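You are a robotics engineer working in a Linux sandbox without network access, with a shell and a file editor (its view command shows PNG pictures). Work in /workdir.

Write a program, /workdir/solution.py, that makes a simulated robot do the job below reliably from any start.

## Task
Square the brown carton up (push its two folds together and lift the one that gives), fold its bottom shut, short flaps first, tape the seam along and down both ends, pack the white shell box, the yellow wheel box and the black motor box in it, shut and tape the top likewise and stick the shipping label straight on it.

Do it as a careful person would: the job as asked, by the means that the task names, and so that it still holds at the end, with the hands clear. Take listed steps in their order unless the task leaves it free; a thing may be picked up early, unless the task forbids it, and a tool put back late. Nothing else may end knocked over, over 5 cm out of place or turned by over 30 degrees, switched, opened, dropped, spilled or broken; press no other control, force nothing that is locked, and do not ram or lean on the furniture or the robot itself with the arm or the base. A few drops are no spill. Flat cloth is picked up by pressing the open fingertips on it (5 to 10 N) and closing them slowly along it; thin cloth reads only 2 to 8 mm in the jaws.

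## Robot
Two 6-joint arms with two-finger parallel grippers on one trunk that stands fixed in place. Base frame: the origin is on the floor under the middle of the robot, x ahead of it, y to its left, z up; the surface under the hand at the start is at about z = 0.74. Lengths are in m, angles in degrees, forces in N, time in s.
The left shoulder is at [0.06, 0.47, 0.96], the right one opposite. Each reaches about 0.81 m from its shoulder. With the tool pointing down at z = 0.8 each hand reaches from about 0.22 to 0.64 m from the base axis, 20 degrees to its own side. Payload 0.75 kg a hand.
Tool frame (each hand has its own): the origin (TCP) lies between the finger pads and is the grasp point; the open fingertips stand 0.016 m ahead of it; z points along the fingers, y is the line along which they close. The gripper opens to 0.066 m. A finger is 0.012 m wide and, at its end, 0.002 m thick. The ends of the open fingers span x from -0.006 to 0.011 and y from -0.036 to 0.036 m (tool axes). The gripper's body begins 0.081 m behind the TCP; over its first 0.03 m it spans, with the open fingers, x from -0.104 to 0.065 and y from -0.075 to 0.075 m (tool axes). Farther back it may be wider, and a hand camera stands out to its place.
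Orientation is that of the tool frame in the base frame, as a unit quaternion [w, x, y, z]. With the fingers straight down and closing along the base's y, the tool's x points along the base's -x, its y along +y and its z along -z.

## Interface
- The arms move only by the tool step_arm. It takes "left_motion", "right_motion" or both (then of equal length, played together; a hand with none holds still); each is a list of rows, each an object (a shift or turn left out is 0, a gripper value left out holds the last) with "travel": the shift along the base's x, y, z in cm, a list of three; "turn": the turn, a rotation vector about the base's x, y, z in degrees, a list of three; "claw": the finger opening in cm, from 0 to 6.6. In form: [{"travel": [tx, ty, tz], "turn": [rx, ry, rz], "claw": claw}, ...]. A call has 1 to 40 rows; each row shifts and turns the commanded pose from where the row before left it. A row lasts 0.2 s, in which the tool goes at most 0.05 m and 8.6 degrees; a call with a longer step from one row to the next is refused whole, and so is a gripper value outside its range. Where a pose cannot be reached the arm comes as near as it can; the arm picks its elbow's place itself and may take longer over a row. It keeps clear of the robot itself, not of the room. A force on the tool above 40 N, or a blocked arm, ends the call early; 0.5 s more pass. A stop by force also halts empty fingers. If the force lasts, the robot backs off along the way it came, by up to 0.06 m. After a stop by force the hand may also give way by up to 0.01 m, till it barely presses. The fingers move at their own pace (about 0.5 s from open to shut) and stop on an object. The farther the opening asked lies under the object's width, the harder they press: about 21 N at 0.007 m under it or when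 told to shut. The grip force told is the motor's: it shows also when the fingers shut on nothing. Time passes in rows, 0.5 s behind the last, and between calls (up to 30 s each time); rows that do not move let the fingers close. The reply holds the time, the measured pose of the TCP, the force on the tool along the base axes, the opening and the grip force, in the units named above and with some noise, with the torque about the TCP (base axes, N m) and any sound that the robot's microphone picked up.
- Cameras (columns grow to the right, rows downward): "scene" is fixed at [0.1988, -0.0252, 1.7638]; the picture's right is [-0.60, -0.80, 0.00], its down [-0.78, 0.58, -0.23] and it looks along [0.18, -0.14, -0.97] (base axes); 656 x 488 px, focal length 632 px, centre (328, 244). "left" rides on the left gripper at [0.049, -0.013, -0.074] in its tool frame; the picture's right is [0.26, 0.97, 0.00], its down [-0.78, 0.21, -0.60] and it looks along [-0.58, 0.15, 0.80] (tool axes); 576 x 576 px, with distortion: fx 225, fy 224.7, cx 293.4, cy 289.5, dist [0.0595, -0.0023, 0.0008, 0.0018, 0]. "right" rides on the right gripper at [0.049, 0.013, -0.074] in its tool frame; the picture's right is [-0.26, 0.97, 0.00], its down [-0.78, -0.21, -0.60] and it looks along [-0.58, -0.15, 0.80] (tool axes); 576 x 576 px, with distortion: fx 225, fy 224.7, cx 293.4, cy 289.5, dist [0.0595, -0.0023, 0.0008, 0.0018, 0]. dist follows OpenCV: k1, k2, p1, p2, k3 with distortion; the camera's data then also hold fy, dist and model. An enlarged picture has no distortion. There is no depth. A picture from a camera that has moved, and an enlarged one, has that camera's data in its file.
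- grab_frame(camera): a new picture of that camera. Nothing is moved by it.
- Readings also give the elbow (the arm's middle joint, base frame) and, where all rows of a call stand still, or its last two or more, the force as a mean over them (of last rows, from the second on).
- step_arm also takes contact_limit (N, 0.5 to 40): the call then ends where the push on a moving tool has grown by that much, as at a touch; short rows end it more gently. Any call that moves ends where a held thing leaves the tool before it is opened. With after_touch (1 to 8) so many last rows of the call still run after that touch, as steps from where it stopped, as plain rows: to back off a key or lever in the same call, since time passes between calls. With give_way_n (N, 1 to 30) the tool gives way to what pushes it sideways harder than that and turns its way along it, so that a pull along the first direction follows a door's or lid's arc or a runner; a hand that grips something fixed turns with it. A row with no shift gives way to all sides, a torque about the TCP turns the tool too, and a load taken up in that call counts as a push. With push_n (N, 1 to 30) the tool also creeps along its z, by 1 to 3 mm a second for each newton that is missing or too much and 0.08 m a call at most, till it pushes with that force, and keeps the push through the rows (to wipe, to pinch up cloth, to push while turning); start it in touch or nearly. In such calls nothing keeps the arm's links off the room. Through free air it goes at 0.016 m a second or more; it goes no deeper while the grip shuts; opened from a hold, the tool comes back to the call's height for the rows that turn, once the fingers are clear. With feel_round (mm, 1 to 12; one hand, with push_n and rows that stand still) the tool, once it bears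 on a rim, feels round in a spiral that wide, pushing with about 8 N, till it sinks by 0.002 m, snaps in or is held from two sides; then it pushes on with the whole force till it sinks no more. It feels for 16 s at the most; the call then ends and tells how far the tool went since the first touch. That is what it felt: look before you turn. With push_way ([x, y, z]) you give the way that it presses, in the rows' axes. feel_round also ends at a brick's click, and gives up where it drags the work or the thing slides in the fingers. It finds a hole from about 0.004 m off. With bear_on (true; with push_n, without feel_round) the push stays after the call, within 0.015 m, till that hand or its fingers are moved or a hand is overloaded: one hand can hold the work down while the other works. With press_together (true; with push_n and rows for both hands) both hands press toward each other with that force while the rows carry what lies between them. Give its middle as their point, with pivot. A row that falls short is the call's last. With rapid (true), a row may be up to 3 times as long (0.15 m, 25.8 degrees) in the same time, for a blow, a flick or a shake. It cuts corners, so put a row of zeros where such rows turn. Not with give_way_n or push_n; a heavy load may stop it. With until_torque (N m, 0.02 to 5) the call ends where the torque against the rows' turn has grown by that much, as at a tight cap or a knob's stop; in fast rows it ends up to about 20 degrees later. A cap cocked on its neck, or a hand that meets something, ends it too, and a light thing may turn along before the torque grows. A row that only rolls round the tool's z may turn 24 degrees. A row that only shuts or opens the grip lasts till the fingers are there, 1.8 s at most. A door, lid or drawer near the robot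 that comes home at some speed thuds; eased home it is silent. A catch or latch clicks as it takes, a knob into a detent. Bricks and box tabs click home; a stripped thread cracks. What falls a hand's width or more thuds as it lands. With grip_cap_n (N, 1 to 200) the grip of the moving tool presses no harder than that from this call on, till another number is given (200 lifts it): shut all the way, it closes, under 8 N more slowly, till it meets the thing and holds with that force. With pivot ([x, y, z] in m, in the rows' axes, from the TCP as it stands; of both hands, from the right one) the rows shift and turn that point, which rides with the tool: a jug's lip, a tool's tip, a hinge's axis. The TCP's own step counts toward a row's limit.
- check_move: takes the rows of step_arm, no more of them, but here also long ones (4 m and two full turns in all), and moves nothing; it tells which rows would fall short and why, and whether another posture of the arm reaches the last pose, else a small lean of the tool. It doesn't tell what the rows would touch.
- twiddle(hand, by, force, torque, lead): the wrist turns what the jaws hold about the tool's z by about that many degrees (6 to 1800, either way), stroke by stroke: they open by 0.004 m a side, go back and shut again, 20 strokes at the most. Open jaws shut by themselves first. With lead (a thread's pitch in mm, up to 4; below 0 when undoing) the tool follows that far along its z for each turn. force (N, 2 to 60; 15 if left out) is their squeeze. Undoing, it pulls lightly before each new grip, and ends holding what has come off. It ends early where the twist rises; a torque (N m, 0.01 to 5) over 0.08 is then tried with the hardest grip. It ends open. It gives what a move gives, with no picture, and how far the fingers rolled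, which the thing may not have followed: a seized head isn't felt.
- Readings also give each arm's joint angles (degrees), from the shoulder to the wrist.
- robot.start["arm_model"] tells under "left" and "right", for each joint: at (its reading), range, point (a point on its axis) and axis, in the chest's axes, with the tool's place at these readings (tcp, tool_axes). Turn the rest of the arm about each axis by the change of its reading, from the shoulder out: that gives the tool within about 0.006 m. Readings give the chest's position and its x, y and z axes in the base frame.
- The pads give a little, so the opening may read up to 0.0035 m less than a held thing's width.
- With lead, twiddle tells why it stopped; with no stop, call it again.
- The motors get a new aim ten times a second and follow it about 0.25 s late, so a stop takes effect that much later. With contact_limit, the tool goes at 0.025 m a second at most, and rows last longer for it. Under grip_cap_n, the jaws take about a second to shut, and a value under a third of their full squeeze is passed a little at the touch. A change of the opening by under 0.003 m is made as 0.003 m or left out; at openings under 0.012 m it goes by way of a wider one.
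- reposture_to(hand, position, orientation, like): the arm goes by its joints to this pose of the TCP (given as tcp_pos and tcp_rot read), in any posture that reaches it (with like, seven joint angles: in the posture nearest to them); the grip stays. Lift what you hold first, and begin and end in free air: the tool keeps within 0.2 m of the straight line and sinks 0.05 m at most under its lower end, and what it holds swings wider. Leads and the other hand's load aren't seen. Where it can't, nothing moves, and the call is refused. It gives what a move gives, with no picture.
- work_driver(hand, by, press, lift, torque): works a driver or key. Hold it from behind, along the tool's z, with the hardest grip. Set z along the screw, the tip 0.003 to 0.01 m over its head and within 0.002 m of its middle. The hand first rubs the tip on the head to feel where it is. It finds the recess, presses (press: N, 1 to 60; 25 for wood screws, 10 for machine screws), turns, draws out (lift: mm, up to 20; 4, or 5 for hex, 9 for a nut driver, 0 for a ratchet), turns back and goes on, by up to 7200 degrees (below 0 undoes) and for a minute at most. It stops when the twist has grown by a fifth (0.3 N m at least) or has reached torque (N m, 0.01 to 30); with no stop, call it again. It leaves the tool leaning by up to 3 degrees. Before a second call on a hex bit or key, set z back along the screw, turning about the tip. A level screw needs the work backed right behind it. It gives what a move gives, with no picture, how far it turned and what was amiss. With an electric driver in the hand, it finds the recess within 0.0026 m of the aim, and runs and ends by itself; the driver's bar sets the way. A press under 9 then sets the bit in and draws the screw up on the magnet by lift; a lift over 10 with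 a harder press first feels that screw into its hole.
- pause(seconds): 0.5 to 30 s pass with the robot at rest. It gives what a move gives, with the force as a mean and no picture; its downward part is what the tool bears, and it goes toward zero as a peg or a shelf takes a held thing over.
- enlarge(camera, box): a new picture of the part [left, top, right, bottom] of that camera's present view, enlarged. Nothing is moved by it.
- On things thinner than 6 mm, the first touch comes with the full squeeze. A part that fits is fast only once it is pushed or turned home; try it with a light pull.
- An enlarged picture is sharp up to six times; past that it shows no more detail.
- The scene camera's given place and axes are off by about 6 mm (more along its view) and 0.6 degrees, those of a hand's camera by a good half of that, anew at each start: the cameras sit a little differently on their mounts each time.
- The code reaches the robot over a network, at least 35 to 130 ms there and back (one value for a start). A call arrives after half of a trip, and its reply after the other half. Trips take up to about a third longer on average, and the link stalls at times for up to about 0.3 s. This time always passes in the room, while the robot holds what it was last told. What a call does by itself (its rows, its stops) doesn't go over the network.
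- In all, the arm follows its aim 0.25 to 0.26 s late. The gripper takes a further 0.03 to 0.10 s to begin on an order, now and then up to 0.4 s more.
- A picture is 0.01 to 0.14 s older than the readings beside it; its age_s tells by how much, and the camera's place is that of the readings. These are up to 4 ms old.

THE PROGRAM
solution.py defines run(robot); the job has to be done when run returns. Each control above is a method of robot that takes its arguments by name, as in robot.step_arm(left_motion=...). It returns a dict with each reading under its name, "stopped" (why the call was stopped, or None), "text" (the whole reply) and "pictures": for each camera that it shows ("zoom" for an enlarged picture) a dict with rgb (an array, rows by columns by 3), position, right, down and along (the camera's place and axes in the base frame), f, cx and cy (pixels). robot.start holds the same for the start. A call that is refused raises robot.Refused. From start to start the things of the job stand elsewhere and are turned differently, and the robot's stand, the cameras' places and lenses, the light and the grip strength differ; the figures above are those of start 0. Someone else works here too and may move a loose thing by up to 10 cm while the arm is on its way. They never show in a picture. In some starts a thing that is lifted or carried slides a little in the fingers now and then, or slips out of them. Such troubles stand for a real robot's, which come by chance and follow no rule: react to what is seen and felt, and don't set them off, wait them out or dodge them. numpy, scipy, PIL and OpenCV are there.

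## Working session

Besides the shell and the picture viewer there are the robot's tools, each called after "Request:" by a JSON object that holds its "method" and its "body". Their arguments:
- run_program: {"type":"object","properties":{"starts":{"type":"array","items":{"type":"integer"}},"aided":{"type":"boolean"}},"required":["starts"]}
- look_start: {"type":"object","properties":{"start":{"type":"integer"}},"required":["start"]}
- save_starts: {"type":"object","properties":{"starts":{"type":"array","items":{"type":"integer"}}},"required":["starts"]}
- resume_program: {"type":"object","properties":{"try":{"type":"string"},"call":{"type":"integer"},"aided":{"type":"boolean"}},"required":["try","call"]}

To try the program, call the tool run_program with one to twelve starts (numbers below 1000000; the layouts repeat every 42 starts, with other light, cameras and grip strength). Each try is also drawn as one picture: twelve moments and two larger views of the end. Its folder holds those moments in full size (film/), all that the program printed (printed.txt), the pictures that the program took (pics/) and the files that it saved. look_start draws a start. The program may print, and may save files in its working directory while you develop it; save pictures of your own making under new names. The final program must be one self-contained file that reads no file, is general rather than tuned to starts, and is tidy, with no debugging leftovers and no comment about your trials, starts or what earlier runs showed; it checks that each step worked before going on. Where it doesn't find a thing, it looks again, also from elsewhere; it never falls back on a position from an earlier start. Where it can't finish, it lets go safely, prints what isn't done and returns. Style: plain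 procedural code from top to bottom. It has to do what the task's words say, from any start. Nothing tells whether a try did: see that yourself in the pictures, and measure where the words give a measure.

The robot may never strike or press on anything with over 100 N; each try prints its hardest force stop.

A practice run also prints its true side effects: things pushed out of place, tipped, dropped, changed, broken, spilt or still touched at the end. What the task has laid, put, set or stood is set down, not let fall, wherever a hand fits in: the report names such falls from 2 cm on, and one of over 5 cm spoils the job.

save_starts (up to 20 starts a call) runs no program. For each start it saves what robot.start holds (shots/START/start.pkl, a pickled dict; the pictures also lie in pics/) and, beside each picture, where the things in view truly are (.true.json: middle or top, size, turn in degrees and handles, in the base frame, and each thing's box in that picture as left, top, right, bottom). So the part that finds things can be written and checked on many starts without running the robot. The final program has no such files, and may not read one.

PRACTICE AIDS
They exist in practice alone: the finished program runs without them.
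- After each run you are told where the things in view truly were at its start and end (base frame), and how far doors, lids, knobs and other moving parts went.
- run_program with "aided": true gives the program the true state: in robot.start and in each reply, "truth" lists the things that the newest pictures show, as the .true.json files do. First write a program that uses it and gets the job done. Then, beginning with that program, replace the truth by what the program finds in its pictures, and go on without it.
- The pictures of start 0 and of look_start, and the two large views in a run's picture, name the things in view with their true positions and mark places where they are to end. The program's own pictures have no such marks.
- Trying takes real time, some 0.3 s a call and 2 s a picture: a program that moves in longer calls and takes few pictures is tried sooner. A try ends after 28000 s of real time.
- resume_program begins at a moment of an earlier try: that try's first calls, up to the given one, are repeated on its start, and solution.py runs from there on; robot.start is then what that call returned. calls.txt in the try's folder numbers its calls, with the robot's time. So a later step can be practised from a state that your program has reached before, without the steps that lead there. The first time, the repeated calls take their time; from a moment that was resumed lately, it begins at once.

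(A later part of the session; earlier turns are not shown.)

```bash
cd /workdir && cat dev/flat.py dev/flip.py dev/pack.py dev/label.py dev/spy.py
```

```text
TIP = np.array([0.0, 0.0, 0.016])
NOTCH = 0.02  # the opening in which the right fold is caught
SPOT, SEAM = np.array([0.368, -0.145, TABLE]), -45  # the place and bearing at which both hands get at the carton best


def tip_of(hand, aside=0.0):
    p, R = pose(hand)
    return p + R @ (TIP + [0, aside, 0])


def pushing(hand, tip, R, push, aside=0.0):
    """The pose to aim at, so that a fingertip stands at a point and exerts a force there."""
    point = TIP + [0, aside, 0]
    return exerting(hand, tip - R @ point, R, (np.asarray(push, float), point))


def drag(*points):
    """Slides the flat carton by a fingertip pressed on it."""
    R = slant(45, 12)
    points = [level(point, TABLE + 0.012) for point in points]
    travel({"right": (points[0] + 0.02 * UP - R @ TIP, R, 0.0)}, 0.88)
    way = [pushing("right", two, R, 2.8 * unit(two - one) - 7 * UP) for one, two in zip(points, points[1:])]
    follow({"right": [pushing("right", points[0], R, -7 * UP)] + way}, speed=0.06)
    go("right", *pushing("right", points[-1] + 0.03 * UP, R, 0 * UP))


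def drag_flat(middle, along, goal, yaw):
    """Pulls the flat carton by its middle, and then swings its right end round."""
    turn = yaw - bearing(along)
    pivot = goal - 0.02 * heading(yaw)
    if np.linalg.norm(level(pivot + 0.02 * along - middle, 0)) > 0.006:
        drag(middle - 0.02 * along, pivot)
    if abs(turn) > 2:
        drag(*[pivot + 0.16 * rot(UP, turn * share) @ along for share in (0, 0.33, 0.67, 1)])


def left_fold(middle, along, shear):
    """Where the left hand stops the carton, a little toward the robot from the middle of the fold."""
    return level(middle - (0.111 + 0.075 * cos(shear)) * along - 0.02 * across(along), TABLE + 0.002)


def suits_squaring(middle, yaw):
    """How well the hands get at a flat carton that lies there, and how free it is to rise: 1 at best."""
    along = heading(yaw)
    fold, things = left_fold(middle, along, 0), others()
    worths = [1.0]
    for hand, out, tip, tilt in (("left", -along, fold - 0.01 * along, 45), ("left", -along, fold - 0.015 * along, 38),
                                 ("left", -along, fold - 0.06 * along + 0.06 * UP, 38),
                                 ("right", along, fold + 0.387 * along + 0.02 * across(along), 38)):
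        R = leaning(out, tilt, -across(along))
        worths += [ease(hand, tip - R @ TIP, R) / 0.6, room((tip - R @ TIP, R, 0.02), things, False) / 0.02]
    ends = np.linspace(-0.107, 0.147, 12)[:, None, None] * across(along)
    sweep = np.linspace(0, 1, 12)[:, None] * np.array([0.372 * along, 0.153 * UP, 0.108 * (UP - along)])[:, None]
    points = (fold - 0.009 * along + ends + sweep.reshape(-1, 3)).reshape(-1, 3)
    return min(*worths, *((distance_to(thing, points).min() + 0.004) / 0.02 for thing in [PLATFORM, *things]))


def place_for_squaring():
    def liking(place):
        (x, y, _), yaw = place
        return -2 * abs(x - 0.375) - abs(y + 0.16) / 2 - abs(yaw + 92) / 100

    places = [(np.array([x, y, TABLE]), yaw) for x in (0.32, 0.335, 0.35, 0.375) for y in np.arange(-0.24, -0.03, 0.015)
              for yaw in (-86, -91, -96)]
    best, most = None, -9.0
    for place in sorted(places, key=liking, reverse=True):
        worth = suits_squaring(*place) + liking(place) if 1 + liking(place) > most else most
        if worth > most:
            best, most = place, worth
    return best


def square_up(middle, along, angle):
    """Pushes the two folds together and lifts the right one over, so far that the carton springs back square."""
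    fold = left_fold(middle, along, angle) - 0.008 * along
    hinge, radius = fold + 0.219 * along + 0.02 * across(along), 0.149
    outer = np.sign(leaning(along, 38, -across(along))[:, 1] @ along) * NOTCH / 2

    def stop(out, push, tilt=38, up=0.0):
        return pushing("left", fold - out * along + up * UP, leaning(-along, tilt, -across(along)), push)

    def catch(tip, push, tilt=38):
        return pushing("right", tip, leaning(along, tilt, -across(along)), push, outer)

    def arc(angle, inward, downward, tilt=38, out=0.0):
        return catch(hinge + (radius + out) * (cos(angle) * along + sin(angle) * UP), -inward * along - downward * UP, tilt)

    def squeeze(stages):
        return follow({"left": [stop(0.003, inward * along - 6 * UP, np.interp(angle, [30, 75], [38, 45]))
                                for angle, inward, *_ in stages], "right": [arc(*stage) for stage in stages]}, speed=0.08)

    beside = hinge + 0.176 * along
    travel({"left": (*stop(0.004, 0 * UP, up=0.02), 0.0), "right": (*catch(beside + 0.02 * UP, 0 * UP), NOTCH)})
    follow({"left": [stop(0.004, -6 * UP)], "right": [catch(beside, -7 * UP)]}, speed=0.06)
    fold[2], hinge[2] = tip_of("left")[2], tip_of("right", outer)[2] + 0.001
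    untrim(*HANDS)
    follow({"left": [stop(0.004, -4 * UP)], "right": [arc(angle, 0, 0, out=0.022)]})
    settle("right", tolerance=0.0007, tries=3)
    stages = [(2, 3, 0), (3, 8, 0), (5, 14, 0), (8, 20, 0), (13, 20, 1), (20, 14, 2), (30, 9, 3), (45, 6, 4), (60, 5, 5)]
    if squeeze([(angle, 3, 0)] + [stage for stage in stages if stage[0] > angle] + [(max(angle, 78), 5, 8)]):
        return
    for _ in range(3):
        sunk = radius - math.hypot(*(tip_of("right", outer) - hinge) @ np.array([along, UP]).T)
        radius -= sunk
        if sunk < 0.004:
            break
        squeeze([(max(angle, 78), 5, 8)])
    if squeeze([(91, 4, 16, 34)]):
        return
    follow({"left": [stop(0.03, 0 * UP, up=0.01), stop(0.06, 0 * UP, up=0.06), stop(0.16, 0 * UP, up=0.13)]})
    follow({"right": [arc(100, 3, 16, 30), arc(112, 2, 13, 26), arc(124, 1, 10, 22), arc(136, 0, 8, 18)]}, speed=0.08)
    pause(15)
    follow({"right": [arc(angle, 0, 0, 20) for angle in (125, 110, 95, 85)] + [arc(85, 0, 0, 20, 0.04)]}, speed=0.1)


def pitched(pitch, forward):
    """The fingers point forward and down, one above the other."""
    return tool_axes(forward * cos(pitch) - UP * sin(pitch), forward * sin(pitch) + UP * cos(pitch))


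def stand_up(edge, back, tall):
    """Takes the lying carton by the edge of its upper flap and stands it with that end up; tells whether it held on."""
    askew = rot([0, 1, 0], np.clip(bearing(back) - 15, 0, 30))

    def tipped(pitch, forward=back):
        return pitched(pitch, forward) @ rot(UP, 180) @ askew

    ahead = unit(level(tipped(22)[:, 2], 0))
    travel({"right": (edge - 0.04 * ahead + 0.03 * UP, tipped(30), 0.06)})
    reach("right", edge - 0.03 * ahead + 0.004 * UP, tipped(22))
    pinch = edge + 0.016 * back - 0.002 * UP
    go("right", pinch, speed=0.08)
    if grip("right", 0.0) < 0.0012:
        grip("right", 0.05)
        shift("right", 0.03 * UP - 0.05 * ahead)
        return False
    inward = -across(heading(SEAM))
    end, over = level(SPOT + WIDTH * inward, TABLE + tall - 0.016), np.array([0.4, SPOT[1], TABLE + tall + 0.07])
    untrim("right")
    way = [(pinch + (over - pinch) * [share ** 2, share ** 2, share], tipped(22 + 64 * share)) for share in (0.25, 0.5, 0.75, 1)]
    follow({"right": way + [(level(end, over[2]), tipped(88, inward)), (end + 0.02 * UP, tipped(91, inward))]}, speed=0.12)
    settle("right")
    go("right", end - 0.003 * UP, speed=0.05)
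    held = opening("right") > 0.0012
    grip("right", 0.03)
    shift("right", 0.06 * UP)
    return held


def clasping(axle, seam, gap=0.0, squeeze=0.0):
    """Both hands with the flats of their shut fingertips on the carton's end walls."""
    return {hand: pushing(hand, axle + (0.115 + gap) * out, leaning(out, 43, across(seam)), -squeeze * out + 0.5 * UP)
            for hand, out in zip(HANDS, (-seam, seam))}


def both(*stages):
    return {hand: [stage[hand] for stage in stages] for hand in HANDS}


def clasp(axle, seam):
    travel({hand: (*place, 0.0) for hand, place in clasping(axle + 0.02 * UP, seam, 0.03).items()}, 1.02)
    swing(clasping(axle, seam, 0.012))
    follow(both(clasping(axle, seam, 0, 3), clasping(axle, seam, 0, 10)), speed=0.04)


def unclasp(axle, seam):
    follow(both(clasping(axle, seam), clasping(axle, seam, 0.02), clasping(axle + 0.1 * UP, seam, 0.03)))


def lay_over(middle, seam, goal):
    """Lifts the near side of the carton, so that it tips away from the robot, and lays it on its side."""
    axle, turned = level(middle - 0.04 * across(seam), TABLE + 0.125), heading(SEAM)
    clasp(axle, seam)
    stages = [clasping(axle + 0.012 * across(seam) + 0.03 * UP, seam, 0, 10)]
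    stages += [clasping(level(goal - back * across(turned), TABLE + height), turned, 0, 10)
               for back, height in ((0.04, 0.197), (0.035, 0.165), (0.02, 0.145), (0, 0.114))]
    follow(both(*stages), speed=0.03, spin=10)
    unclasp(level(goal, TABLE + 0.119), turned)


FLOOR = TABLE + 0.008  # of the upright carton
BERTHS = {"black": (0.057, 0.03, 14), "yellow": (-0.043, 0.033, 14), "white": (0.0, -0.023, -8)}  # along, aside, lean


def astride(rim, seam, finger, *stages):
    """Both hands astride the long flaps, with the tip of the outer (1) or inner (-1) finger so far out and up from the crease."""
    ways = {}
    for hand, out, R in (("left", across(seam), slant(bearing(seam), 32)), ("right", -across(seam), slant(bearing(-seam), 30, 180))):
        ways[hand] = [fingertip(rim - 0.025 * seam + (WIDTH + aside) * out + up * UP, R, finger * out, width) for aside, up, width in stages]
    return ways


def spread_flaps(rim, seam):
    """Bends both long flaps outward at once, to make room for the hand."""
    def arc(*angles):
        return astride(rim, seam, -1, *[(0.06 * sin(angle), 0.06 * cos(angle), 0.044) for angle in angles])

    travel({hand: lifted(way[0], 0.035 * UP) for hand, way in arc(-12).items()}, rim[2] + 0.13)
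    follow(arc(-12, 0, 20, 40, 60, 80, 100), speed=0.08)
    follow({hand: way + [lifted(way[-1], 0.06 * UP)] for hand, way in arc(70, 45, 30).items()})


def raise_flaps(rim, seam):
    """Brings the long flaps upright again."""
    def ways(*stages):
        return astride(rim, seam, 1, *stages)

    travel({hand: way[0] for hand, way in ways((0.076, 0.09, 0.066)).items()}, rim[2] + 0.13)
    follow(ways((0.076, 0.033, 0.066), (0.05, 0.043, 0.06), (0.028, 0.054, 0.048), (0.005, 0.06, 0.036)), speed=0.08)
    lead(ways(*[(-0.014, 0.06, 0.03)] * 3), speed=0.08)
    untrim(*HANDS)
    follow(ways((0.014, 0.062, 0.03), (0.014, 0.12, 0.03)))


def boards(rim, seam, spread):
    """The walls and top flaps of the open carton, thickened outward."""
    parts = []
    for out, half, length, angle in ((seam, LENGTH, 0.15, -3), (-seam, LENGTH, 0.15, -3),
                                     (across(seam), WIDTH, 0.22, spread), (-across(seam), WIDTH, 0.22, spread)):
        wall = np.column_stack([across(out), -out, UP])
        flap = rot(across(out), angle) @ wall
        parts += [solid(rim + half * out + axes @ [0, -0.03, up], axes, (length, 0.0635, height))
                  for axes, up, height in ((wall, -0.05, 0.1), (flap, 0.038, 0.076))]
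    return parts


def berths(name, rim, seam):
    """How a box is to land in the carton, either way round; it leans a little, which keeps the hand off the side wall."""
    along, aside, lean = BERTHS[name]
    size = BOX_SIZES[name]
    centre = level(rim + along * seam + aside * across(seam), FLOOR + (size[2] * cos(lean) + size[1] * abs(sin(lean))) / 2)
    return [solid(centre, rot(seam, lean) @ rot(UP, bearing(seam) + turn), size) for turn in (0, 180)]


PINCH = 0.011  # how much of the label's length the fingers take


def take_label(label):
    """Pinches the end of the label that stands out of the feeder, and peels it off."""
    ahead = label["axes"][:, 0]
    R = pitched(25, ahead)
    p = label["centre"] - (LABEL[0] / 2 - PINCH) * ahead - R @ TIP
    reach("left", p - 0.025 * ahead, R)
    go("left", p, speed=0.05)
    settle("left")
    grip("left", 0.0)
    follow({"left": [(p - back * ahead + up * UP, R) for back, up in ((0.003, 0.012), (0.012, 0.03), (0.025, 0.05), (0.04, 0.07))]},
           speed=0.03)


def lay_label(middle, seam, askew):
    """Lowers the hanging label onto the carton, far end first, and lets go once the other hand holds it down."""
    def at(x, z, pitch):
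        R = pitched(pitch, rot(UP, -askew) @ seam)
        return middle + x * seam + z * UP - R @ TIP, R

    travel({"left": at(-0.022, 0.07, 25)}, middle[2] + 0.09)
    lead({"left": [at(-0.022, 0.045, 25), at(-0.028, 0.03, 27), at(-0.033, 0.015, 32), at(-0.035, 0.005, 36)]}, speed=0.03)
    travel({"right": (*dabbing(middle, seam, 0.02, 0, 0.03), 0.0)}, middle[2] + 0.1)
    follow({"right": [dabbing(middle, seam, 0.02, 0, 0.003), dabbing(middle, seam, 0.02, 0)]}, speed=0.04)
    grip("left", 0.008)
    follow({"left": [at(-0.052, 0.011, 36), at(-0.08, 0.06, 30)]}, speed=0.04)


def dabbing(middle, seam, x, aside, up=0.0):
    """The right hand with its fingertips over the label, or pressing on it."""
    R = slant(bearing(-seam) - 25, 25)
    return pushing("right", middle + x * seam + aside * across(seam) + (up + 0.002) * UP, R, (0 if up else -5) * UP)


def press_label(middle, seam):
    """Presses the label down all over; a stroke would drag the light carton along."""
    spots = [(x, aside) for aside in (0, 0.019, -0.019) for x in np.linspace(0.038, -0.038, 7)]
    travel({"right": (*dabbing(middle, seam, *spots[0], 0.03), 0.0)}, middle[2] + 0.1)
    follow({"right": [dabbing(middle, seam, *spot, up) for spot in spots for up in (0.012, 0.004, 0, 0, 0, 0.012, 0.012)]})

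TRUE_NAMES={"white":"white shell box","yellow":"yellow wheel box","black":"black motor box","feeder":"shipping label","gun":"red tape gun","label":"shipping label"}
SHIFT=np.zeros(3)
def listed(name): return any(t["name"]==name for t in S.get("truth",[]))
_note=note
def note(reply):
    _note(reply)
    if "truth" in reply and "pictures" in reply and reply["pictures"]:
        for t in reply["truth"]: S.setdefault("seen",{})[t["name"]]={**t,"call":getattr(S["robot"],"n",0)}
    return reply
def fresh(name,calls=8):
    t=S.get("seen",{}).get(name)
    return t if t and t.get("call",0)>=S["robot"].n-calls else None
def true_carton(lying):
    d={n[13:]:fresh(n) for n in S.get("seen",{}) if n.startswith("brown carton") and "inside" not in n and fresh(n) and "centre" in fresh(n)}
    th=[180-d[k]["now"] if k=="back wall" else d[k]["now"] for k in d if k.endswith(" wall") and "now" in d[k]]
    if len(d)<4 or not th: return None
    th=np.mean(th)
    slope=np.array([cos(th),sin(th),0]); N={"left":np.cross(slope,UP),"front":np.array([0,1.,0])}; N["right"]=-N["left"]; N["back"]=-N["front"]
    O={"left":np.array([0.11,0,0]),"right":np.array([-0.11,0,0]),"front":0.075*slope,"back":-0.075*slope}
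    src=[];dst=[]
    for k,t in d.items():
        side=k.split()[0] if k else "front"; o=O[side]+0.0018*N[side]
        if k.endswith("flap"):
            z=UP if "bottom" in k else -UP; o=o+0.0505*z+0.038*(z*cos(t["now"])-N[side]*sin(t["now"]))
        src.append(o); dst.append(t["centre"])
    src=np.array(src,float); dst=np.array(dst); R=Rotation.align_vectors(dst-dst.mean(0),src-src.mean(0))[0].as_matrix(); m=dst.mean(0)-R@src.mean(0)
    if not lying: sz=np.sign(R[2,2]); sx=np.sign(R[:,0]@heading(SEAM)); sy=sx*sz
    else: sy=np.sign(R[2,1]); sz=-np.sign(R[0,2]); sx=sy*sz
    A=R*[sx,sy,sz]; end="bottom" if sz>0 else "top"; far="top" if sz>0 else "bottom"
    order=(["left","right"][::int(sx)])+(["front","back"][::int(sy)])
    flaps=np.array([d[n+" "+end+" flap"]["now"] if n+" "+end+" flap" in d else np.nan for n in order])
    fars=[d[n+" "+far+" flap"]["now"] for n in order if n+" "+far+" flap" in d]
    X=unit(level(A[:,0],0)); B=np.column_stack([X,across(X),UP]) if not lying else np.column_stack([X,UP,-across(X)])
    return dict(middle=m,axes=B,shear=th if sx*sy>0 else 180-th,flaps=flaps,far=fars,tilt=np.linalg.norm(rotvec(A@B.T)))
def ints(v,k=1): return "["+" ".join("-" if np.isnan(a) else "%d"%round(a*k) for a in v)+"]"
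QUAL=[]
_accept=accept
def accept(name,x,quality):
    t=fresh(TRUE_NAMES[name],30 if S["step"]=="bearings" else 4); out="no truth"
    if t:
        c=np.array(t["handles"][0] if name=="gun" else t["centre"]); yaw=t["yaw"]+90*(name in("feeder","label"))
        out="err %s %.1f"%(ints(x[:3]-c,1e3),(x[3]-yaw+90)%180-90)+(" TILT %.0f"%t["tilt"] if t["tilt"]>3 else "")
    old=S["things"].get(name)
    print("   %s %s %.0f q%.2f %s"%(name,ints(x[:3],1e3),x[3],quality,out),"moved "+ints(x[:3]-old["centre"],1e3) if old else "")
    return _accept(name,x,quality)
_find=find
def find(name,pics):
    log_look("thing",pics,S["things"][name],fresh(TRUE_NAMES[name]),name=name); return _find(name,pics)
_search=search
def search(name,pics=None):
    if pics is None: print("SEARCH",name)
    elif name=="feeder": log_look("survey",pics,None,dict(S.get("seen",{})))
    return _search(name,pics)
_fit_carton=fit_carton
def fit_carton(guess,pics):
    r=_fit_carton(guess,pics); QUAL.append(r[1]); return r
_find_carton=find_carton
def find_carton(guesses,pics,*a):
    QUAL.clear(); ok=_find_carton(guesses,pics,*a); c=S.get("carton",guesses[0]); t=true_carton(c["lying"])
    if len(pics)<12: log_look("carton",pics,list(guesses),t,found=ok)
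    out="   %s %s %.1f th%.0f %s q%s"%(("lie" if c["lying"] else "std") if ok else "NOT FOUND",ints(c["middle"],1e3),bearing(c["axes"][:,0]),c["shear"],ints(c["flaps"]),ints(QUAL,100))
    if t: out+=" err %s %.1f %.0f %s"%(ints(c["middle"]-t["middle"],1e3),bearing(c["axes"][:,0])-bearing(t["axes"][:,0]),c["shear"]-t["shear"],ints(c["flaps"]-t["flaps"]))+(" TILT %.0f"%t["tilt"] if t["tilt"]>3 else ""); S["true_carton"]=t
    print(out); return ok
_tape_seen=tape_seen
def tape_seen(pics):
    r=_tape_seen(pics); log_look("tape",pics,None,None); print("   tape",ints(S["contrast"],100),r); return r
_refit=refit
def refit(*a):
    r=_refit(*a); S["quality"]=r[1]; return r
_sight=sight
LASTPIC=[None]
def sight(camera):
    LASTPIC[0]=_sight(camera); return LASTPIC[0]
_see_gun=see_gun
def see_gun():
    before=S["gun"]; r=_see_gun(); log_look("held",LASTPIC[:],before,fresh("red tape gun",1),pose=pose("right"),seen=S["gun"])
    if not r: print("   GUN NOT SEEN q%.2f"%S["quality"])
    return r
def gl(tag):
    rim,X=S["frame"]; p,R=pose("right"); L=np.column_stack([X,across(X),UP]); h,G=S["gun"]; t=fresh("red tape gun",2); out=""
    if t and "true_carton" in S:
        c=np.array(t["centre"]); hh=np.array(t["handles"][0]); d=unit(c-hh); w=unit(np.cross(d,-R[:,1])); u=rot(w,-10.7)@d; tc=S["true_carton"]; X2=tc["axes"][:,0]
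        out="true(before) "+ints((hh+np.column_stack([u,np.cross(w,u),w])@ROLLER-tc["middle"]-0.0505*UP)@tc["axes"],1e3)
    print("%-8s"%tag,S["robot"].n,"est",ints(roller_place(rim,X),1e3),"pry %.1f piv %.1f q%.2f"%(math.degrees(math.asin(G[1,0])),math.degrees(math.asin(G[2,0])),S["quality"]),"F",ints(force("right")@L),"ease %.1f"%ease("right",p,R),out,file=SIDE)
def peek(tag,cams=("scene",),lying=False):
    """dev: a picture for the truth, and one line of state"""
    for c in cams: LASTPIC[0]=_raw_view(c)
    S["seen"]={n:t for n,t in S.get("seen",{}).items() if t.get("call",0)>S["robot"].n-len(cams)}
    t=true_carton(lying); out="%-8s %d "%(tag,S["robot"].n)+" ".join("%s e%s F%s o%.0f g%.0f"%(h[0],ints(miss(h),1e3),ints(force(h)),opening(h)*1e3,S["last"][h+"_gripper_force"]) for h in HANDS)
    if t: out+=" | %s %.1f th%.0f %s"%(ints(t["middle"],1e3),bearing(t["axes"][:,0]),t["shear"],ints(t["flaps"]))+(" TILT %.0f"%t["tilt"] if t["tilt"]>2 else "")
    print(out)
def peek2(tag,cams=("scene","right")):
    """as peek, in the carton's axes"""
    for c in cams: _raw_view(c)
    S["seen"]={n:t for n,t in S.get("seen",{}).items() if t.get("call",0)>S["robot"].n-len(cams)}; A=S["carton"]["axes"]
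    t=true_carton(False) if cams else None; out="%-7s"%tag+" ".join("%s e%s F%s g%.0f"%(h[0],ints(miss(h)@A,1e3),ints(force(h)@A),S["last"][h+"_gripper_force"]) for h in HANDS)
    if t: out+=" | %s %.1f th%.0f %s"%(ints((t["middle"]-S["carton"]["middle"])@A,1e3),bearing(t["axes"][:,0])-bearing(A[:,0]),t["shear"],ints(t["flaps"]))+(" TILT %.0f"%t["tilt"] if t["tilt"]>2 else "")
    print(out)
```

```bash
cd /workdir && cat dev/tape.py dev/plan.py dev/look.py dev/boxes.py dev/kin.py
```

```text
ROLLER = np.array([0.2354, -0.033, 0.0])  # from the handle's middle, in the gun's axes: along, left and up as it lies
GUN_WEIGHT = 4.5 * UP, np.array([0.115, 0.015, 0.0])


def gun_hold(handle, along):
    """Where the right hand grips the lying gun, turned a little where its wrist would be at its end."""
    p = level(handle + 0.048 * along, TABLE + 0.023)
    toward = max(bearing(along), bearing(p - SHOULDER["right"]) + 11.5)
    return p, slant(toward + 180, 0)


def gun_arc(p, R, angles):
    """Poses in which the handle is raised while the head stays on the table."""
    return [(p + 0.195 * (sin(angle) * UP + (1 - cos(angle)) * R[:, 0]), R) for angle in angles]


def gun_turning(p, R):
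    return level(p + 0.06 * R[:, 0], 1.08)


def take_gun(handle, along):
    """Lifts the gun with a light grip, so that it swings down in the jaws till its butt bears on the hand."""
    p, R = gun_hold(handle, along)
    reach("right", p + 0.05 * UP, R)
    go("right", p, speed=0.08)
    if abs(grip("right", 0.0, grip_cap_n=12) - 0.0235) > 0.005:
        grip("right", 0.05, grip_cap_n=200)
        shift("right", 0.1 * UP)
        return False
    way = gun_arc(p, R, (15, 30, 42, 50, 60))
    follow({"right": way + [lifted(way[-1], 0.04 * UP)]}, speed=0.08)
    if grip("right", 0.0, grip_cap_n=200) < 0.018:
        return False
    go("right", gun_turning(p, R))
    swing({"right": (gun_turning(p, R), rot(UP, 180) @ R)})
    S["gun"] = np.array([-0.012, 0, -0.03]), rot([0, 1, 0], -46) @ rot([1, 0, 0], 180)
    return see_gun()


def return_gun(handle, along):
    p, R = gun_hold(handle, along)
    way = gun_arc(p + 0.002 * UP, R, (60, 50, 42, 30, 15, 0))
    untrim("right")
    swing({"right": (gun_turning(p, R), rot(UP, 180) @ R)})
    swing({"right": (gun_turning(p, R), R)})
    follow({"right": [lifted(way[0], 0.04 * UP), way[0], way[1]]}, speed=0.1)
    grip("right", 0.0, grip_cap_n=12)
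    follow({"right": way[2:]}, speed=0.06)
    grip("right", 0.045, grip_cap_n=200)
    shift("right", 0.1 * UP)


def roller_place(rim, seam):
    """Where the gun's roller is: along the seam, beside it and above it."""
    p, R = pose("right")
    handle, axes = S["gun"]
    return (p + R @ (handle + axes @ ROLLER) - rim) @ np.column_stack([seam, across(seam), UP])


def rolling(rim, seam, x, height, pitch, push=(0, 0), aside=0.0):
    """The pose to aim at, so that the roller stands at a place and pushes along the seam and upward."""
    handle, axes = S["gun"]
    side, roller = across(seam), handle + axes @ ROLLER
    head = -sin(pitch) * seam - cos(pitch) * UP
    R = np.column_stack([head, np.cross(head, side), -side]) @ axes.T
    return exerting("right", rim + x * seam + aside * side + height * UP - R @ roller, R,
                    (GUN_WEIGHT[0], handle + axes @ GUN_WEIGHT[1]), (push[0] * seam + push[1] * UP, roller))


def lay_tape(rim, seam):
    """Rolls a strip up the far wall, along the seam and down the near wall, while the left hand holds the flaps."""
    side = across(seam)

    def roll(*stages):
        stopped = follow({"right": [rolling(rim, seam, *stage) for stage in stages]}, speed=0.06)
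        gl("%.0f,%.0f" % (1000 * stages[-1][0], 1000 * stages[-1][1]))
        return stopped

    def flattest(x, height, *pitches):
        return next((pitch for pitch in pitches if ease("right", *rolling(rim, seam, x, height, pitch)) > 0.5), pitches[-1])

    def steer():
        see_gun()
        S["trim"]["right"] = S["trim"]["right"] - 0.7 * side * roller_place(rim, seam)[1]

    swing({"right": rolling(rim, seam, 0.17, 0.0, 20, aside=-0.05)})
    see_gun()
    untrim("right")
    far, near = flattest(0.14, -0.02, 42, 38, 34, 30), flattest(-0.135, -0.02, -62, -58, -54, -50)
    go("right", *rolling(rim, seam, 0.142, -0.05, far))
    steer()
    roll((0.128, -0.05, far), (0.125, -0.05, far, (-3, 0)), (0.125, -0.05, far, (-6, 0)))
    roll((0.125, -0.006, far, (-6, 0)))
    wall = roller_place(rim, seam)[0]
    for height in (0.008, 0.015, 0.022, 0.029):
        roll((0.123, height, far, (-6, 0)))
        if roller_place(rim, seam)[0] < wall - 0.008:
            break
    roll((0.108, 0.02, far - 5, (-3, 0)))
    roll((0.098, 0.02, 25, (-2, -1)))
    roll((0.092, 0.017, 10, (-1, -3)))
    roll((0.088, 0.014, 0, (0, -7)))
    roll((0.084, 0.014, -10, (0, -12)))
    for x in (0.065, 0.045):
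        steer()
        roll((x, 0.014, -10, (0, -12)))
    untrim("left")
    follow({"left": [lifted(S["aim"]["left"], 0.025 * UP), lifted(S["aim"]["left"], 0.04 * UP + 0.07 * side + 0.02 * seam)]})
    for x, pitch in ((0.01, -12), (-0.03, -12), (-0.07, -12), (-0.097, -25)):
        steer()
        roll((x, 0.014, pitch, (0, -12)))
    R = slant(bearing(seam) - 50, 58)
    tip = rim + 0.015 * seam + 0.054 * side + 0.002 * UP
    follow({"left": [(*pushing("left", tip + 0.03 * UP + 0.04 * side, R, 0 * UP), 0.004),
                     pushing("left", tip + 0.02 * UP, R, 0 * UP), pushing("left", tip, R, 0 * UP), pushing("left", tip, R, -13 * UP)]})
    steer()
    roll((-0.106, 0.014, -32, (0, -8)), (-0.114, 0.013, -35, (0, -7)))
    for x, height in ((-0.121, 0.008), (-0.125, 0.001), (-0.127, -0.006), (-0.129, -0.012)):
        steer()
        if roller_place(rim, seam)[2] < -0.003:
            break
        roll((x, height, -40, (0, -4)))
    for stage in ((-0.127, -0.011, near), (-0.125, -0.011, near, (2, 0))):
        roll(stage)
        for _ in range(2):
            _, aside, height = roller_place(rim, seam)
            if abs(height + 0.011) > 0.003:
                S["trim"]["right"] = S["trim"]["right"] - 0.8 * UP * (height + 0.011) - 0.7 * side * aside
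                roll(stage)
    roll((-0.125, -0.012, near, (4, 0)), (-0.125, -0.014, near, (6, 0)))
    for height in (-0.03, -0.052):
        S["trim"]["right"] = S["trim"]["right"] - 0.7 * side * (roller_place(rim, seam)[1] - 0.003)
        roll((-0.125, height, near, (6, 0)))
    mark("down")
    see_gun()
    untrim("right")
    roll((-0.14, -0.055, near + 7), (-0.16, -0.05, -30), (-0.18, -0.03, -20))
    roll((-0.18, 0.07, -20))
    roll((-0.1, 0.1, 0, (0, 0), -0.12))
    untrim("left")
    follow({"left": [pushing("left", tip + 0.06 * UP + 0.03 * side, R, 0 * UP)]})


PLATFORM = {"centre": np.array([-0.02, 0.0, 0.803]), "axes": np.eye(3), "size": np.array([0.4, 1.2, 0.06])}
TABLE = 0.74
REST = {"left": (np.array([0.3, 0.42, 1.1]), slant(0, 10)), "right": (np.array([0.3, -0.42, 1.1]), slant(0, 10))}


def sin(degrees):
    return math.sin(math.radians(degrees))


def cos(degrees):
    return math.cos(math.radians(degrees))


def across(v):
    return np.cross(UP, v)


def level(point, z):
    return np.array([point[0], point[1], z])


def solid(centre, axes, size):
    return {"centre": np.asarray(centre, float), "axes": axes, "size": np.asarray(size, float)}


def block(xs, ys, zs):
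    return np.array([[x, y, z] for z in zs for y in ys for x in xs])


def hand_bodies(width):
    """The gripper's parts, each as eight corners in the tool's axes."""
    bodies = [block((-0.018, 0.018), (-0.077, 0.077), (-0.097, -0.072)),
              block((0.046, 0.072), (-0.026, 0.026), (-0.088, -0.064)),
              block((-0.105, -0.03), (-0.023, 0.023), (-0.15, -0.102)),
              block((-0.035, 0.03), (-0.04, 0.04), (-0.24, -0.097))]
    for side in (1, -1):
        tip, knuckle, root = [block((-half, half), (side * width / 2, side * (width / 2 + thick)), [z]) for half, thick, z
                              in ((0.007, 0.002, 0.016), (0.027, 0.024, -0.044), (0.027, 0.024, -0.072))]
        bodies += [np.vstack([tip, knuckle]), np.vstack([knuckle, root])]
    return bodies


def filled(corners, n=5):
    """Points all through a body of eight corners."""
    ends = np.stack([np.linspace(1, 0, n), np.linspace(0, 1, n)], 1)
    return np.einsum("ia,jb,kc,abcx->ijkx", ends, ends, ends, corners.reshape(2, 2, 2, 3)).reshape(-1, 3)


def distance_to(thing, points):
    outside = np.abs((points - thing["centre"]) @ thing["axes"]) - thing["size"] / 2
    return np.linalg.norm(np.maximum(outside, 0), axis=-1) + np.minimum(outside.max(-1), 0)


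def room(place, things, table=True):
    """The least gap between a hand, at a pose and opening, and these things."""
    p, R, width = place
    points = p + np.vstack([filled(body) for body in hand_bodies(width)]) @ R.T
    return min(points[:, 2].min() - TABLE if table else 1, *(distance_to(thing, points).min() for thing in [PLATFORM, *things]))


def ease(hand, p, R):
    """How well an arm can take a pose: 1 with room to spare, under 0 not at all."""
    q = solve_arm(hand, p, R)
    if q is None:
        return -1.0
    span = np.linalg.norm(p - HAND_LENGTH * R[:, 2] - SHOULDER[hand])
    return min(1.0, (0.595 - span) / 0.04, (min((q - RANGES[:, 0]).min(), (RANGES[:, 1] - q).min()) - 5) / 15,
               (q[4] - 12) / 15)


def others(*names):
    return [thing for name, thing in S["things"].items() if name not in names]


def travel(goals, height=1.0):
    """Takes the hands up, over whatever stands on the table, and down to these poses."""
    def above(hand, p, R, *_):
        return within_reach(hand, level(p, max(p[2], height)), R), R

    rises = {hand: above(hand, *S["aim"][hand]) for hand in goals}
    untrim(*goals)
    claw = {hand: goal[2] for hand, goal in goals.items() if len(goal) > 2}
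    ways = {hand: [rises[hand]] + swing_way(hand, rises[hand], above(hand, *goal)) + [goal[:2]] for hand, goal in goals.items()}
    stopped = follow(ways, claw=claw, speed=0.22, spin=42)
    if not stopped:
        settle(*goals)
    return stopped


def rest(*hands):
    away = {hand: REST[hand] for hand in hands if np.linalg.norm(S["aim"][hand][0] - REST[hand][0]) > 0.01}
    if away:
        travel(away)


CAMERA = np.array([0.049, 0.0, -0.074])  # in the tool's axes


def viewpoint(hand, target, side, distance, slope):
    """A pose from which the hand's camera sees a point clear of the fingers, from about that bearing."""
    def pose_from(turn, flatter):
        R = slant(side + turn + 180, slope + flatter - 12)
        return target + distance * (sin(slope + flatter) * heading(side + turn) + cos(slope + flatter) * UP) - R @ CAMERA, R, 0.066

    def worth(choice):
        return min(0.6, ease(hand, *pose_from(*choice)[:2])) - abs(choice[0]) / 200 - choice[1] / 80

    return pose_from(*max(itertools.product(range(-180, 180, 10), (0, 8, 16, 24)), key=worth))


def sight(camera):
    """A new picture, with a mask of what the robot doesn't hide in it."""
    pic = picture(camera)
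    return {**pic, "mask": free_of(pic, robot_outlines(camera))}


def robot_outlines(camera):
    outlines = [] if camera == "scene" else finger_outlines(camera)
    for hand in set(HANDS) - {camera}:
        p, R = pose(hand)
        outlines += [p + (1.1 * body - 0.1 * body.mean(0)) @ R.T for body in hand_bodies(opening(hand))]
        knots = [p - HAND_LENGTH * R[:, 2], np.array(S["last"][hand + "_elbow"]), SHOULDER[hand]]
        cube = block(*[(-0.045, 0.045)] * 3)
        outlines += [np.vstack([one + cube, two + cube]) for one, two in zip(knots, knots[1:])]
    return outlines


def look(target, distance, slope=42, height=1.05, **sides):
    """Pictures of a point, taken by these hands from these bearings."""
    travel({hand: viewpoint(hand, target, side, distance, slope) for hand, side in sides.items()}, height)
    return [sight(hand) for hand in sides]


BOX_SIZES = {"white": np.array([0.16, 0.05, 0.068]), "yellow": np.array([0.112, 0.032, 0.03]),
             "black": np.array([0.058, 0.042, 0.036])}
PARKING = {"white": (-0.083, 0.0), "yellow": (0.006, 0.045), "black": (0.006, -0.065)}  # on the platform, where both arms reach
GENTLE = 7  # the white box is crushed by a full grip


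def holds(box):
    """Ways to take a box by its sides, the plainest first: what each costs, and the tool's place and axes in the box's axes."""
    length, _, height = box["size"]
    depth, off_centre = (0.022, 0.015) if height > 0.05 else (0.016, length / 2 - 0.018)
    found = []
    for tilt, lean, along, roll in itertools.product((0, 8, -8, 16, -16, 24, -24, 35, -35, 46, -46), (0, 10, -10, 18, -18),
                                                     (0, off_centre, -off_centre), (0, 180)):
        R = rot([1, 0, 0], lean) @ slant(0, tilt, roll)
        found.append((abs(tilt) / 100 + abs(lean) / 30 + 0.3 * (along != 0), [along, 0, height / 2 - depth] - R @ TIP, R))
    return sorted(found, key=lambda hold: hold[0])


def held_at(box, hold):
    return box["centre"] + box["axes"] @ hold[1], box["axes"] @ hold[2]


def jaws_for(box, spare):
    return min(box["size"][1] + spare, 0.066)


def plan_move(name, goals, hands=HANDS, obstacles=()):
    """The hand and hold that suit best for taking a box to one of these goals."""
    box, around = S["things"][name], others(name)
    best, most = None, -9.0

    def worth(hand, where, hold, spare, things, gap):
        p, R = held_at(where, hold)
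        easy = min(ease(hand, p, R), ease(hand, p + 0.07 * UP, R))
        return easy if easy < 0 else min(easy, room((p, R, jaws_for(box, spare)), things) / gap)

    for hold, hand in itertools.product(holds(box), hands):
        if most >= 1 - hold[0]:
            break
        first = worth(hand, box, hold, 0.024, around, 0.01)
        for goal in goals if first > max(0, most + hold[0]) else []:
            both_ends = min(first, worth(hand, goal, hold, 0.012, around + list(obstacles), 0.006))
            if both_ends > max(0, most + hold[0]):
                best, most = (hand, hold, goal), both_ends - hold[0]
    return best


def take_box(name, goals, **options):
    """Grips and lifts a box; tells the hand, the hold and the goal, or None."""
    for _ in range(4):
        plan = plan_move(name, goals, **options)
        if plan is None:
            return None
        hand, hold, goal = plan
        box = S["things"][name]
        p, R = held_at(box, hold)
        rest(*[other for other in HANDS if other != hand])
        travel({hand: (p + 0.07 * UP, R, jaws_for(box, 0.024))})
        if not find(name, [sight(hand)]):
            return None
        seen = S["things"][name]
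        if np.linalg.norm(seen["centre"] - box["centre"]) > 0.015 or seen["axes"][:, 0] @ box["axes"][:, 0] < cos(9):
            continue
        p, R = held_at(seen, hold)
        follow({hand: [(p + 0.045 * UP, R), (p, R)]}, speed=0.1)
        if abs(miss(hand)[2]) < 0.007:
            settle(hand)
            if abs(grip(hand, 0.0, grip_cap_n=GENTLE) - box["size"][1]) < 0.005:
                shift(hand, 0.03 * UP, speed=0.08)
                return plan
        grip(hand, 0.066)
        shift(hand, 0.08 * UP)
    return None


def put_box(name, hand, hold, goal, height):
    """Carries the box in the hand to its goal and sets it down; tells whether it was still there."""
    p, R = held_at(goal, hold)
    width = goal["size"][1]
    travel({hand: (p + 0.06 * UP, R)}, height)
    there = opening(hand) > width - 0.008
    if there:
        go(hand, p - 0.002 * UP, speed=0.07)
        S["things"][name] = goal
    grip(hand, jaws_for(goal, 0.014), grip_cap_n=200)
    shift(hand, 0.06 * UP, speed=0.1)
    return there


SHOULDER = {"left": np.array([0.06, 0.47, 0.96]), "right": np.array([0.06, -0.47, 0.96])}
UPPER_ARM, UPPER_BEND, FOREARM, HAND_LENGTH = 0.3059, 11.15, 0.3, 0.1997
FRICTION = np.array([0.18, 0.8, 0.45, 0.21, 0.28, 0.2])  # degrees by which each joint trails its command
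YIELD = np.array([0.25, 0.22, 0.3, 1.3, 0.55, 5.5])  # degrees by which each joint gives per N m
RANGES = np.array([[-175, 175], [-104, 70], [2, 178], [-175, 175], [-105, 126], [-175, 175]], float)


def solve_arm(hand, p, R, flip=False):
    """The six joint angles for a tool pose, or None where the wrist is out of reach."""
    side = 1 if hand == "right" else -1
    d = np.asarray(p) - HAND_LENGTH * R[:, 2] - SHOULDER[hand]
    span = np.linalg.norm(d)
    if not 0.05 < span < UPPER_ARM + FOREARM - 1e-4:
        return None
    pan = math.degrees(math.atan2(d[1], d[0]))
    rise = math.degrees(math.asin(d[2] / span))
    upper = rise + math.degrees(math.acos((UPPER_ARM ** 2 + span ** 2 - FOREARM ** 2) / (2 * UPPER_ARM * span)))
    fore = rise - math.degrees(math.acos((FOREARM ** 2 + span ** 2 - UPPER_ARM ** 2) / (2 * FOREARM * span)))
    lean = 90 - UPPER_BEND - upper
    M = (rot(UP, pan) @ rot([0, 1, 0], -fore)).T @ R
    bend = math.degrees(math.acos(np.clip(M[0, 2], -1, 1)))
    roll = math.degrees(math.atan2(M[1, 2], -M[2, 2]))
    if flip:
        bend, roll = -bend, roll - math.copysign(180, roll)
    N = (rot([1, 0, 0], roll) @ rot([0, 1, 0], bend)).T @ M
    twist = math.degrees(math.atan2(N[2, 1], N[1, 1]))
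    return np.array([side * pan, lean, 90 - fore - lean, side * roll, bend, side * twist])


def within_reach(hand, p, R, span=0.585):
    """The place, drawn in toward the shoulder where it would stretch the arm too far."""
    wrist = p - HAND_LENGTH * R[:, 2] - SHOULDER[hand]
    return p - unit(wrist) * max(0.0, np.linalg.norm(wrist) - span)


def arm_pose(hand, q):
    side = 1 if hand == "right" else -1
    pan = side * q[0]
    upper, fore = math.radians(90 - UPPER_BEND - q[1]), math.radians(90 - q[1] - q[2])
    out = UPPER_ARM * math.cos(upper) + FOREARM * math.cos(fore)
    up = UPPER_ARM * math.sin(upper) + FOREARM * math.sin(fore)
    R = (rot(UP, pan) @ rot([0, 1, 0], -math.degrees(fore)) @ rot([1, 0, 0], side * q[3]) @ rot([0, 1, 0], q[4])
         @ rot([1, 0, 0], side * q[5]) @ rot([0, 1, 0], 90))
    return SHOULDER[hand] + out * heading(pan) + up * UP + HAND_LENGTH * R[:, 2], R


def exerting(hand, p, R, *loads):
    """The pose to aim at, so that the soft arm stands at this one while it exerts forces at points (tool axes)."""
    q = solve_arm(hand, p, R, flipped(hand))
    if q is None:
        return p, R
    torques = np.zeros(6)
    for joint, step in enumerate(np.eye(6) * 0.01):
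        moved, turned = arm_pose(hand, q + step)
        torques[joint] = sum(push @ (moved - p + (turned - R) @ point) for push, point in loads) / math.radians(0.01)
    return arm_pose(hand, q + YIELD * torques)
```

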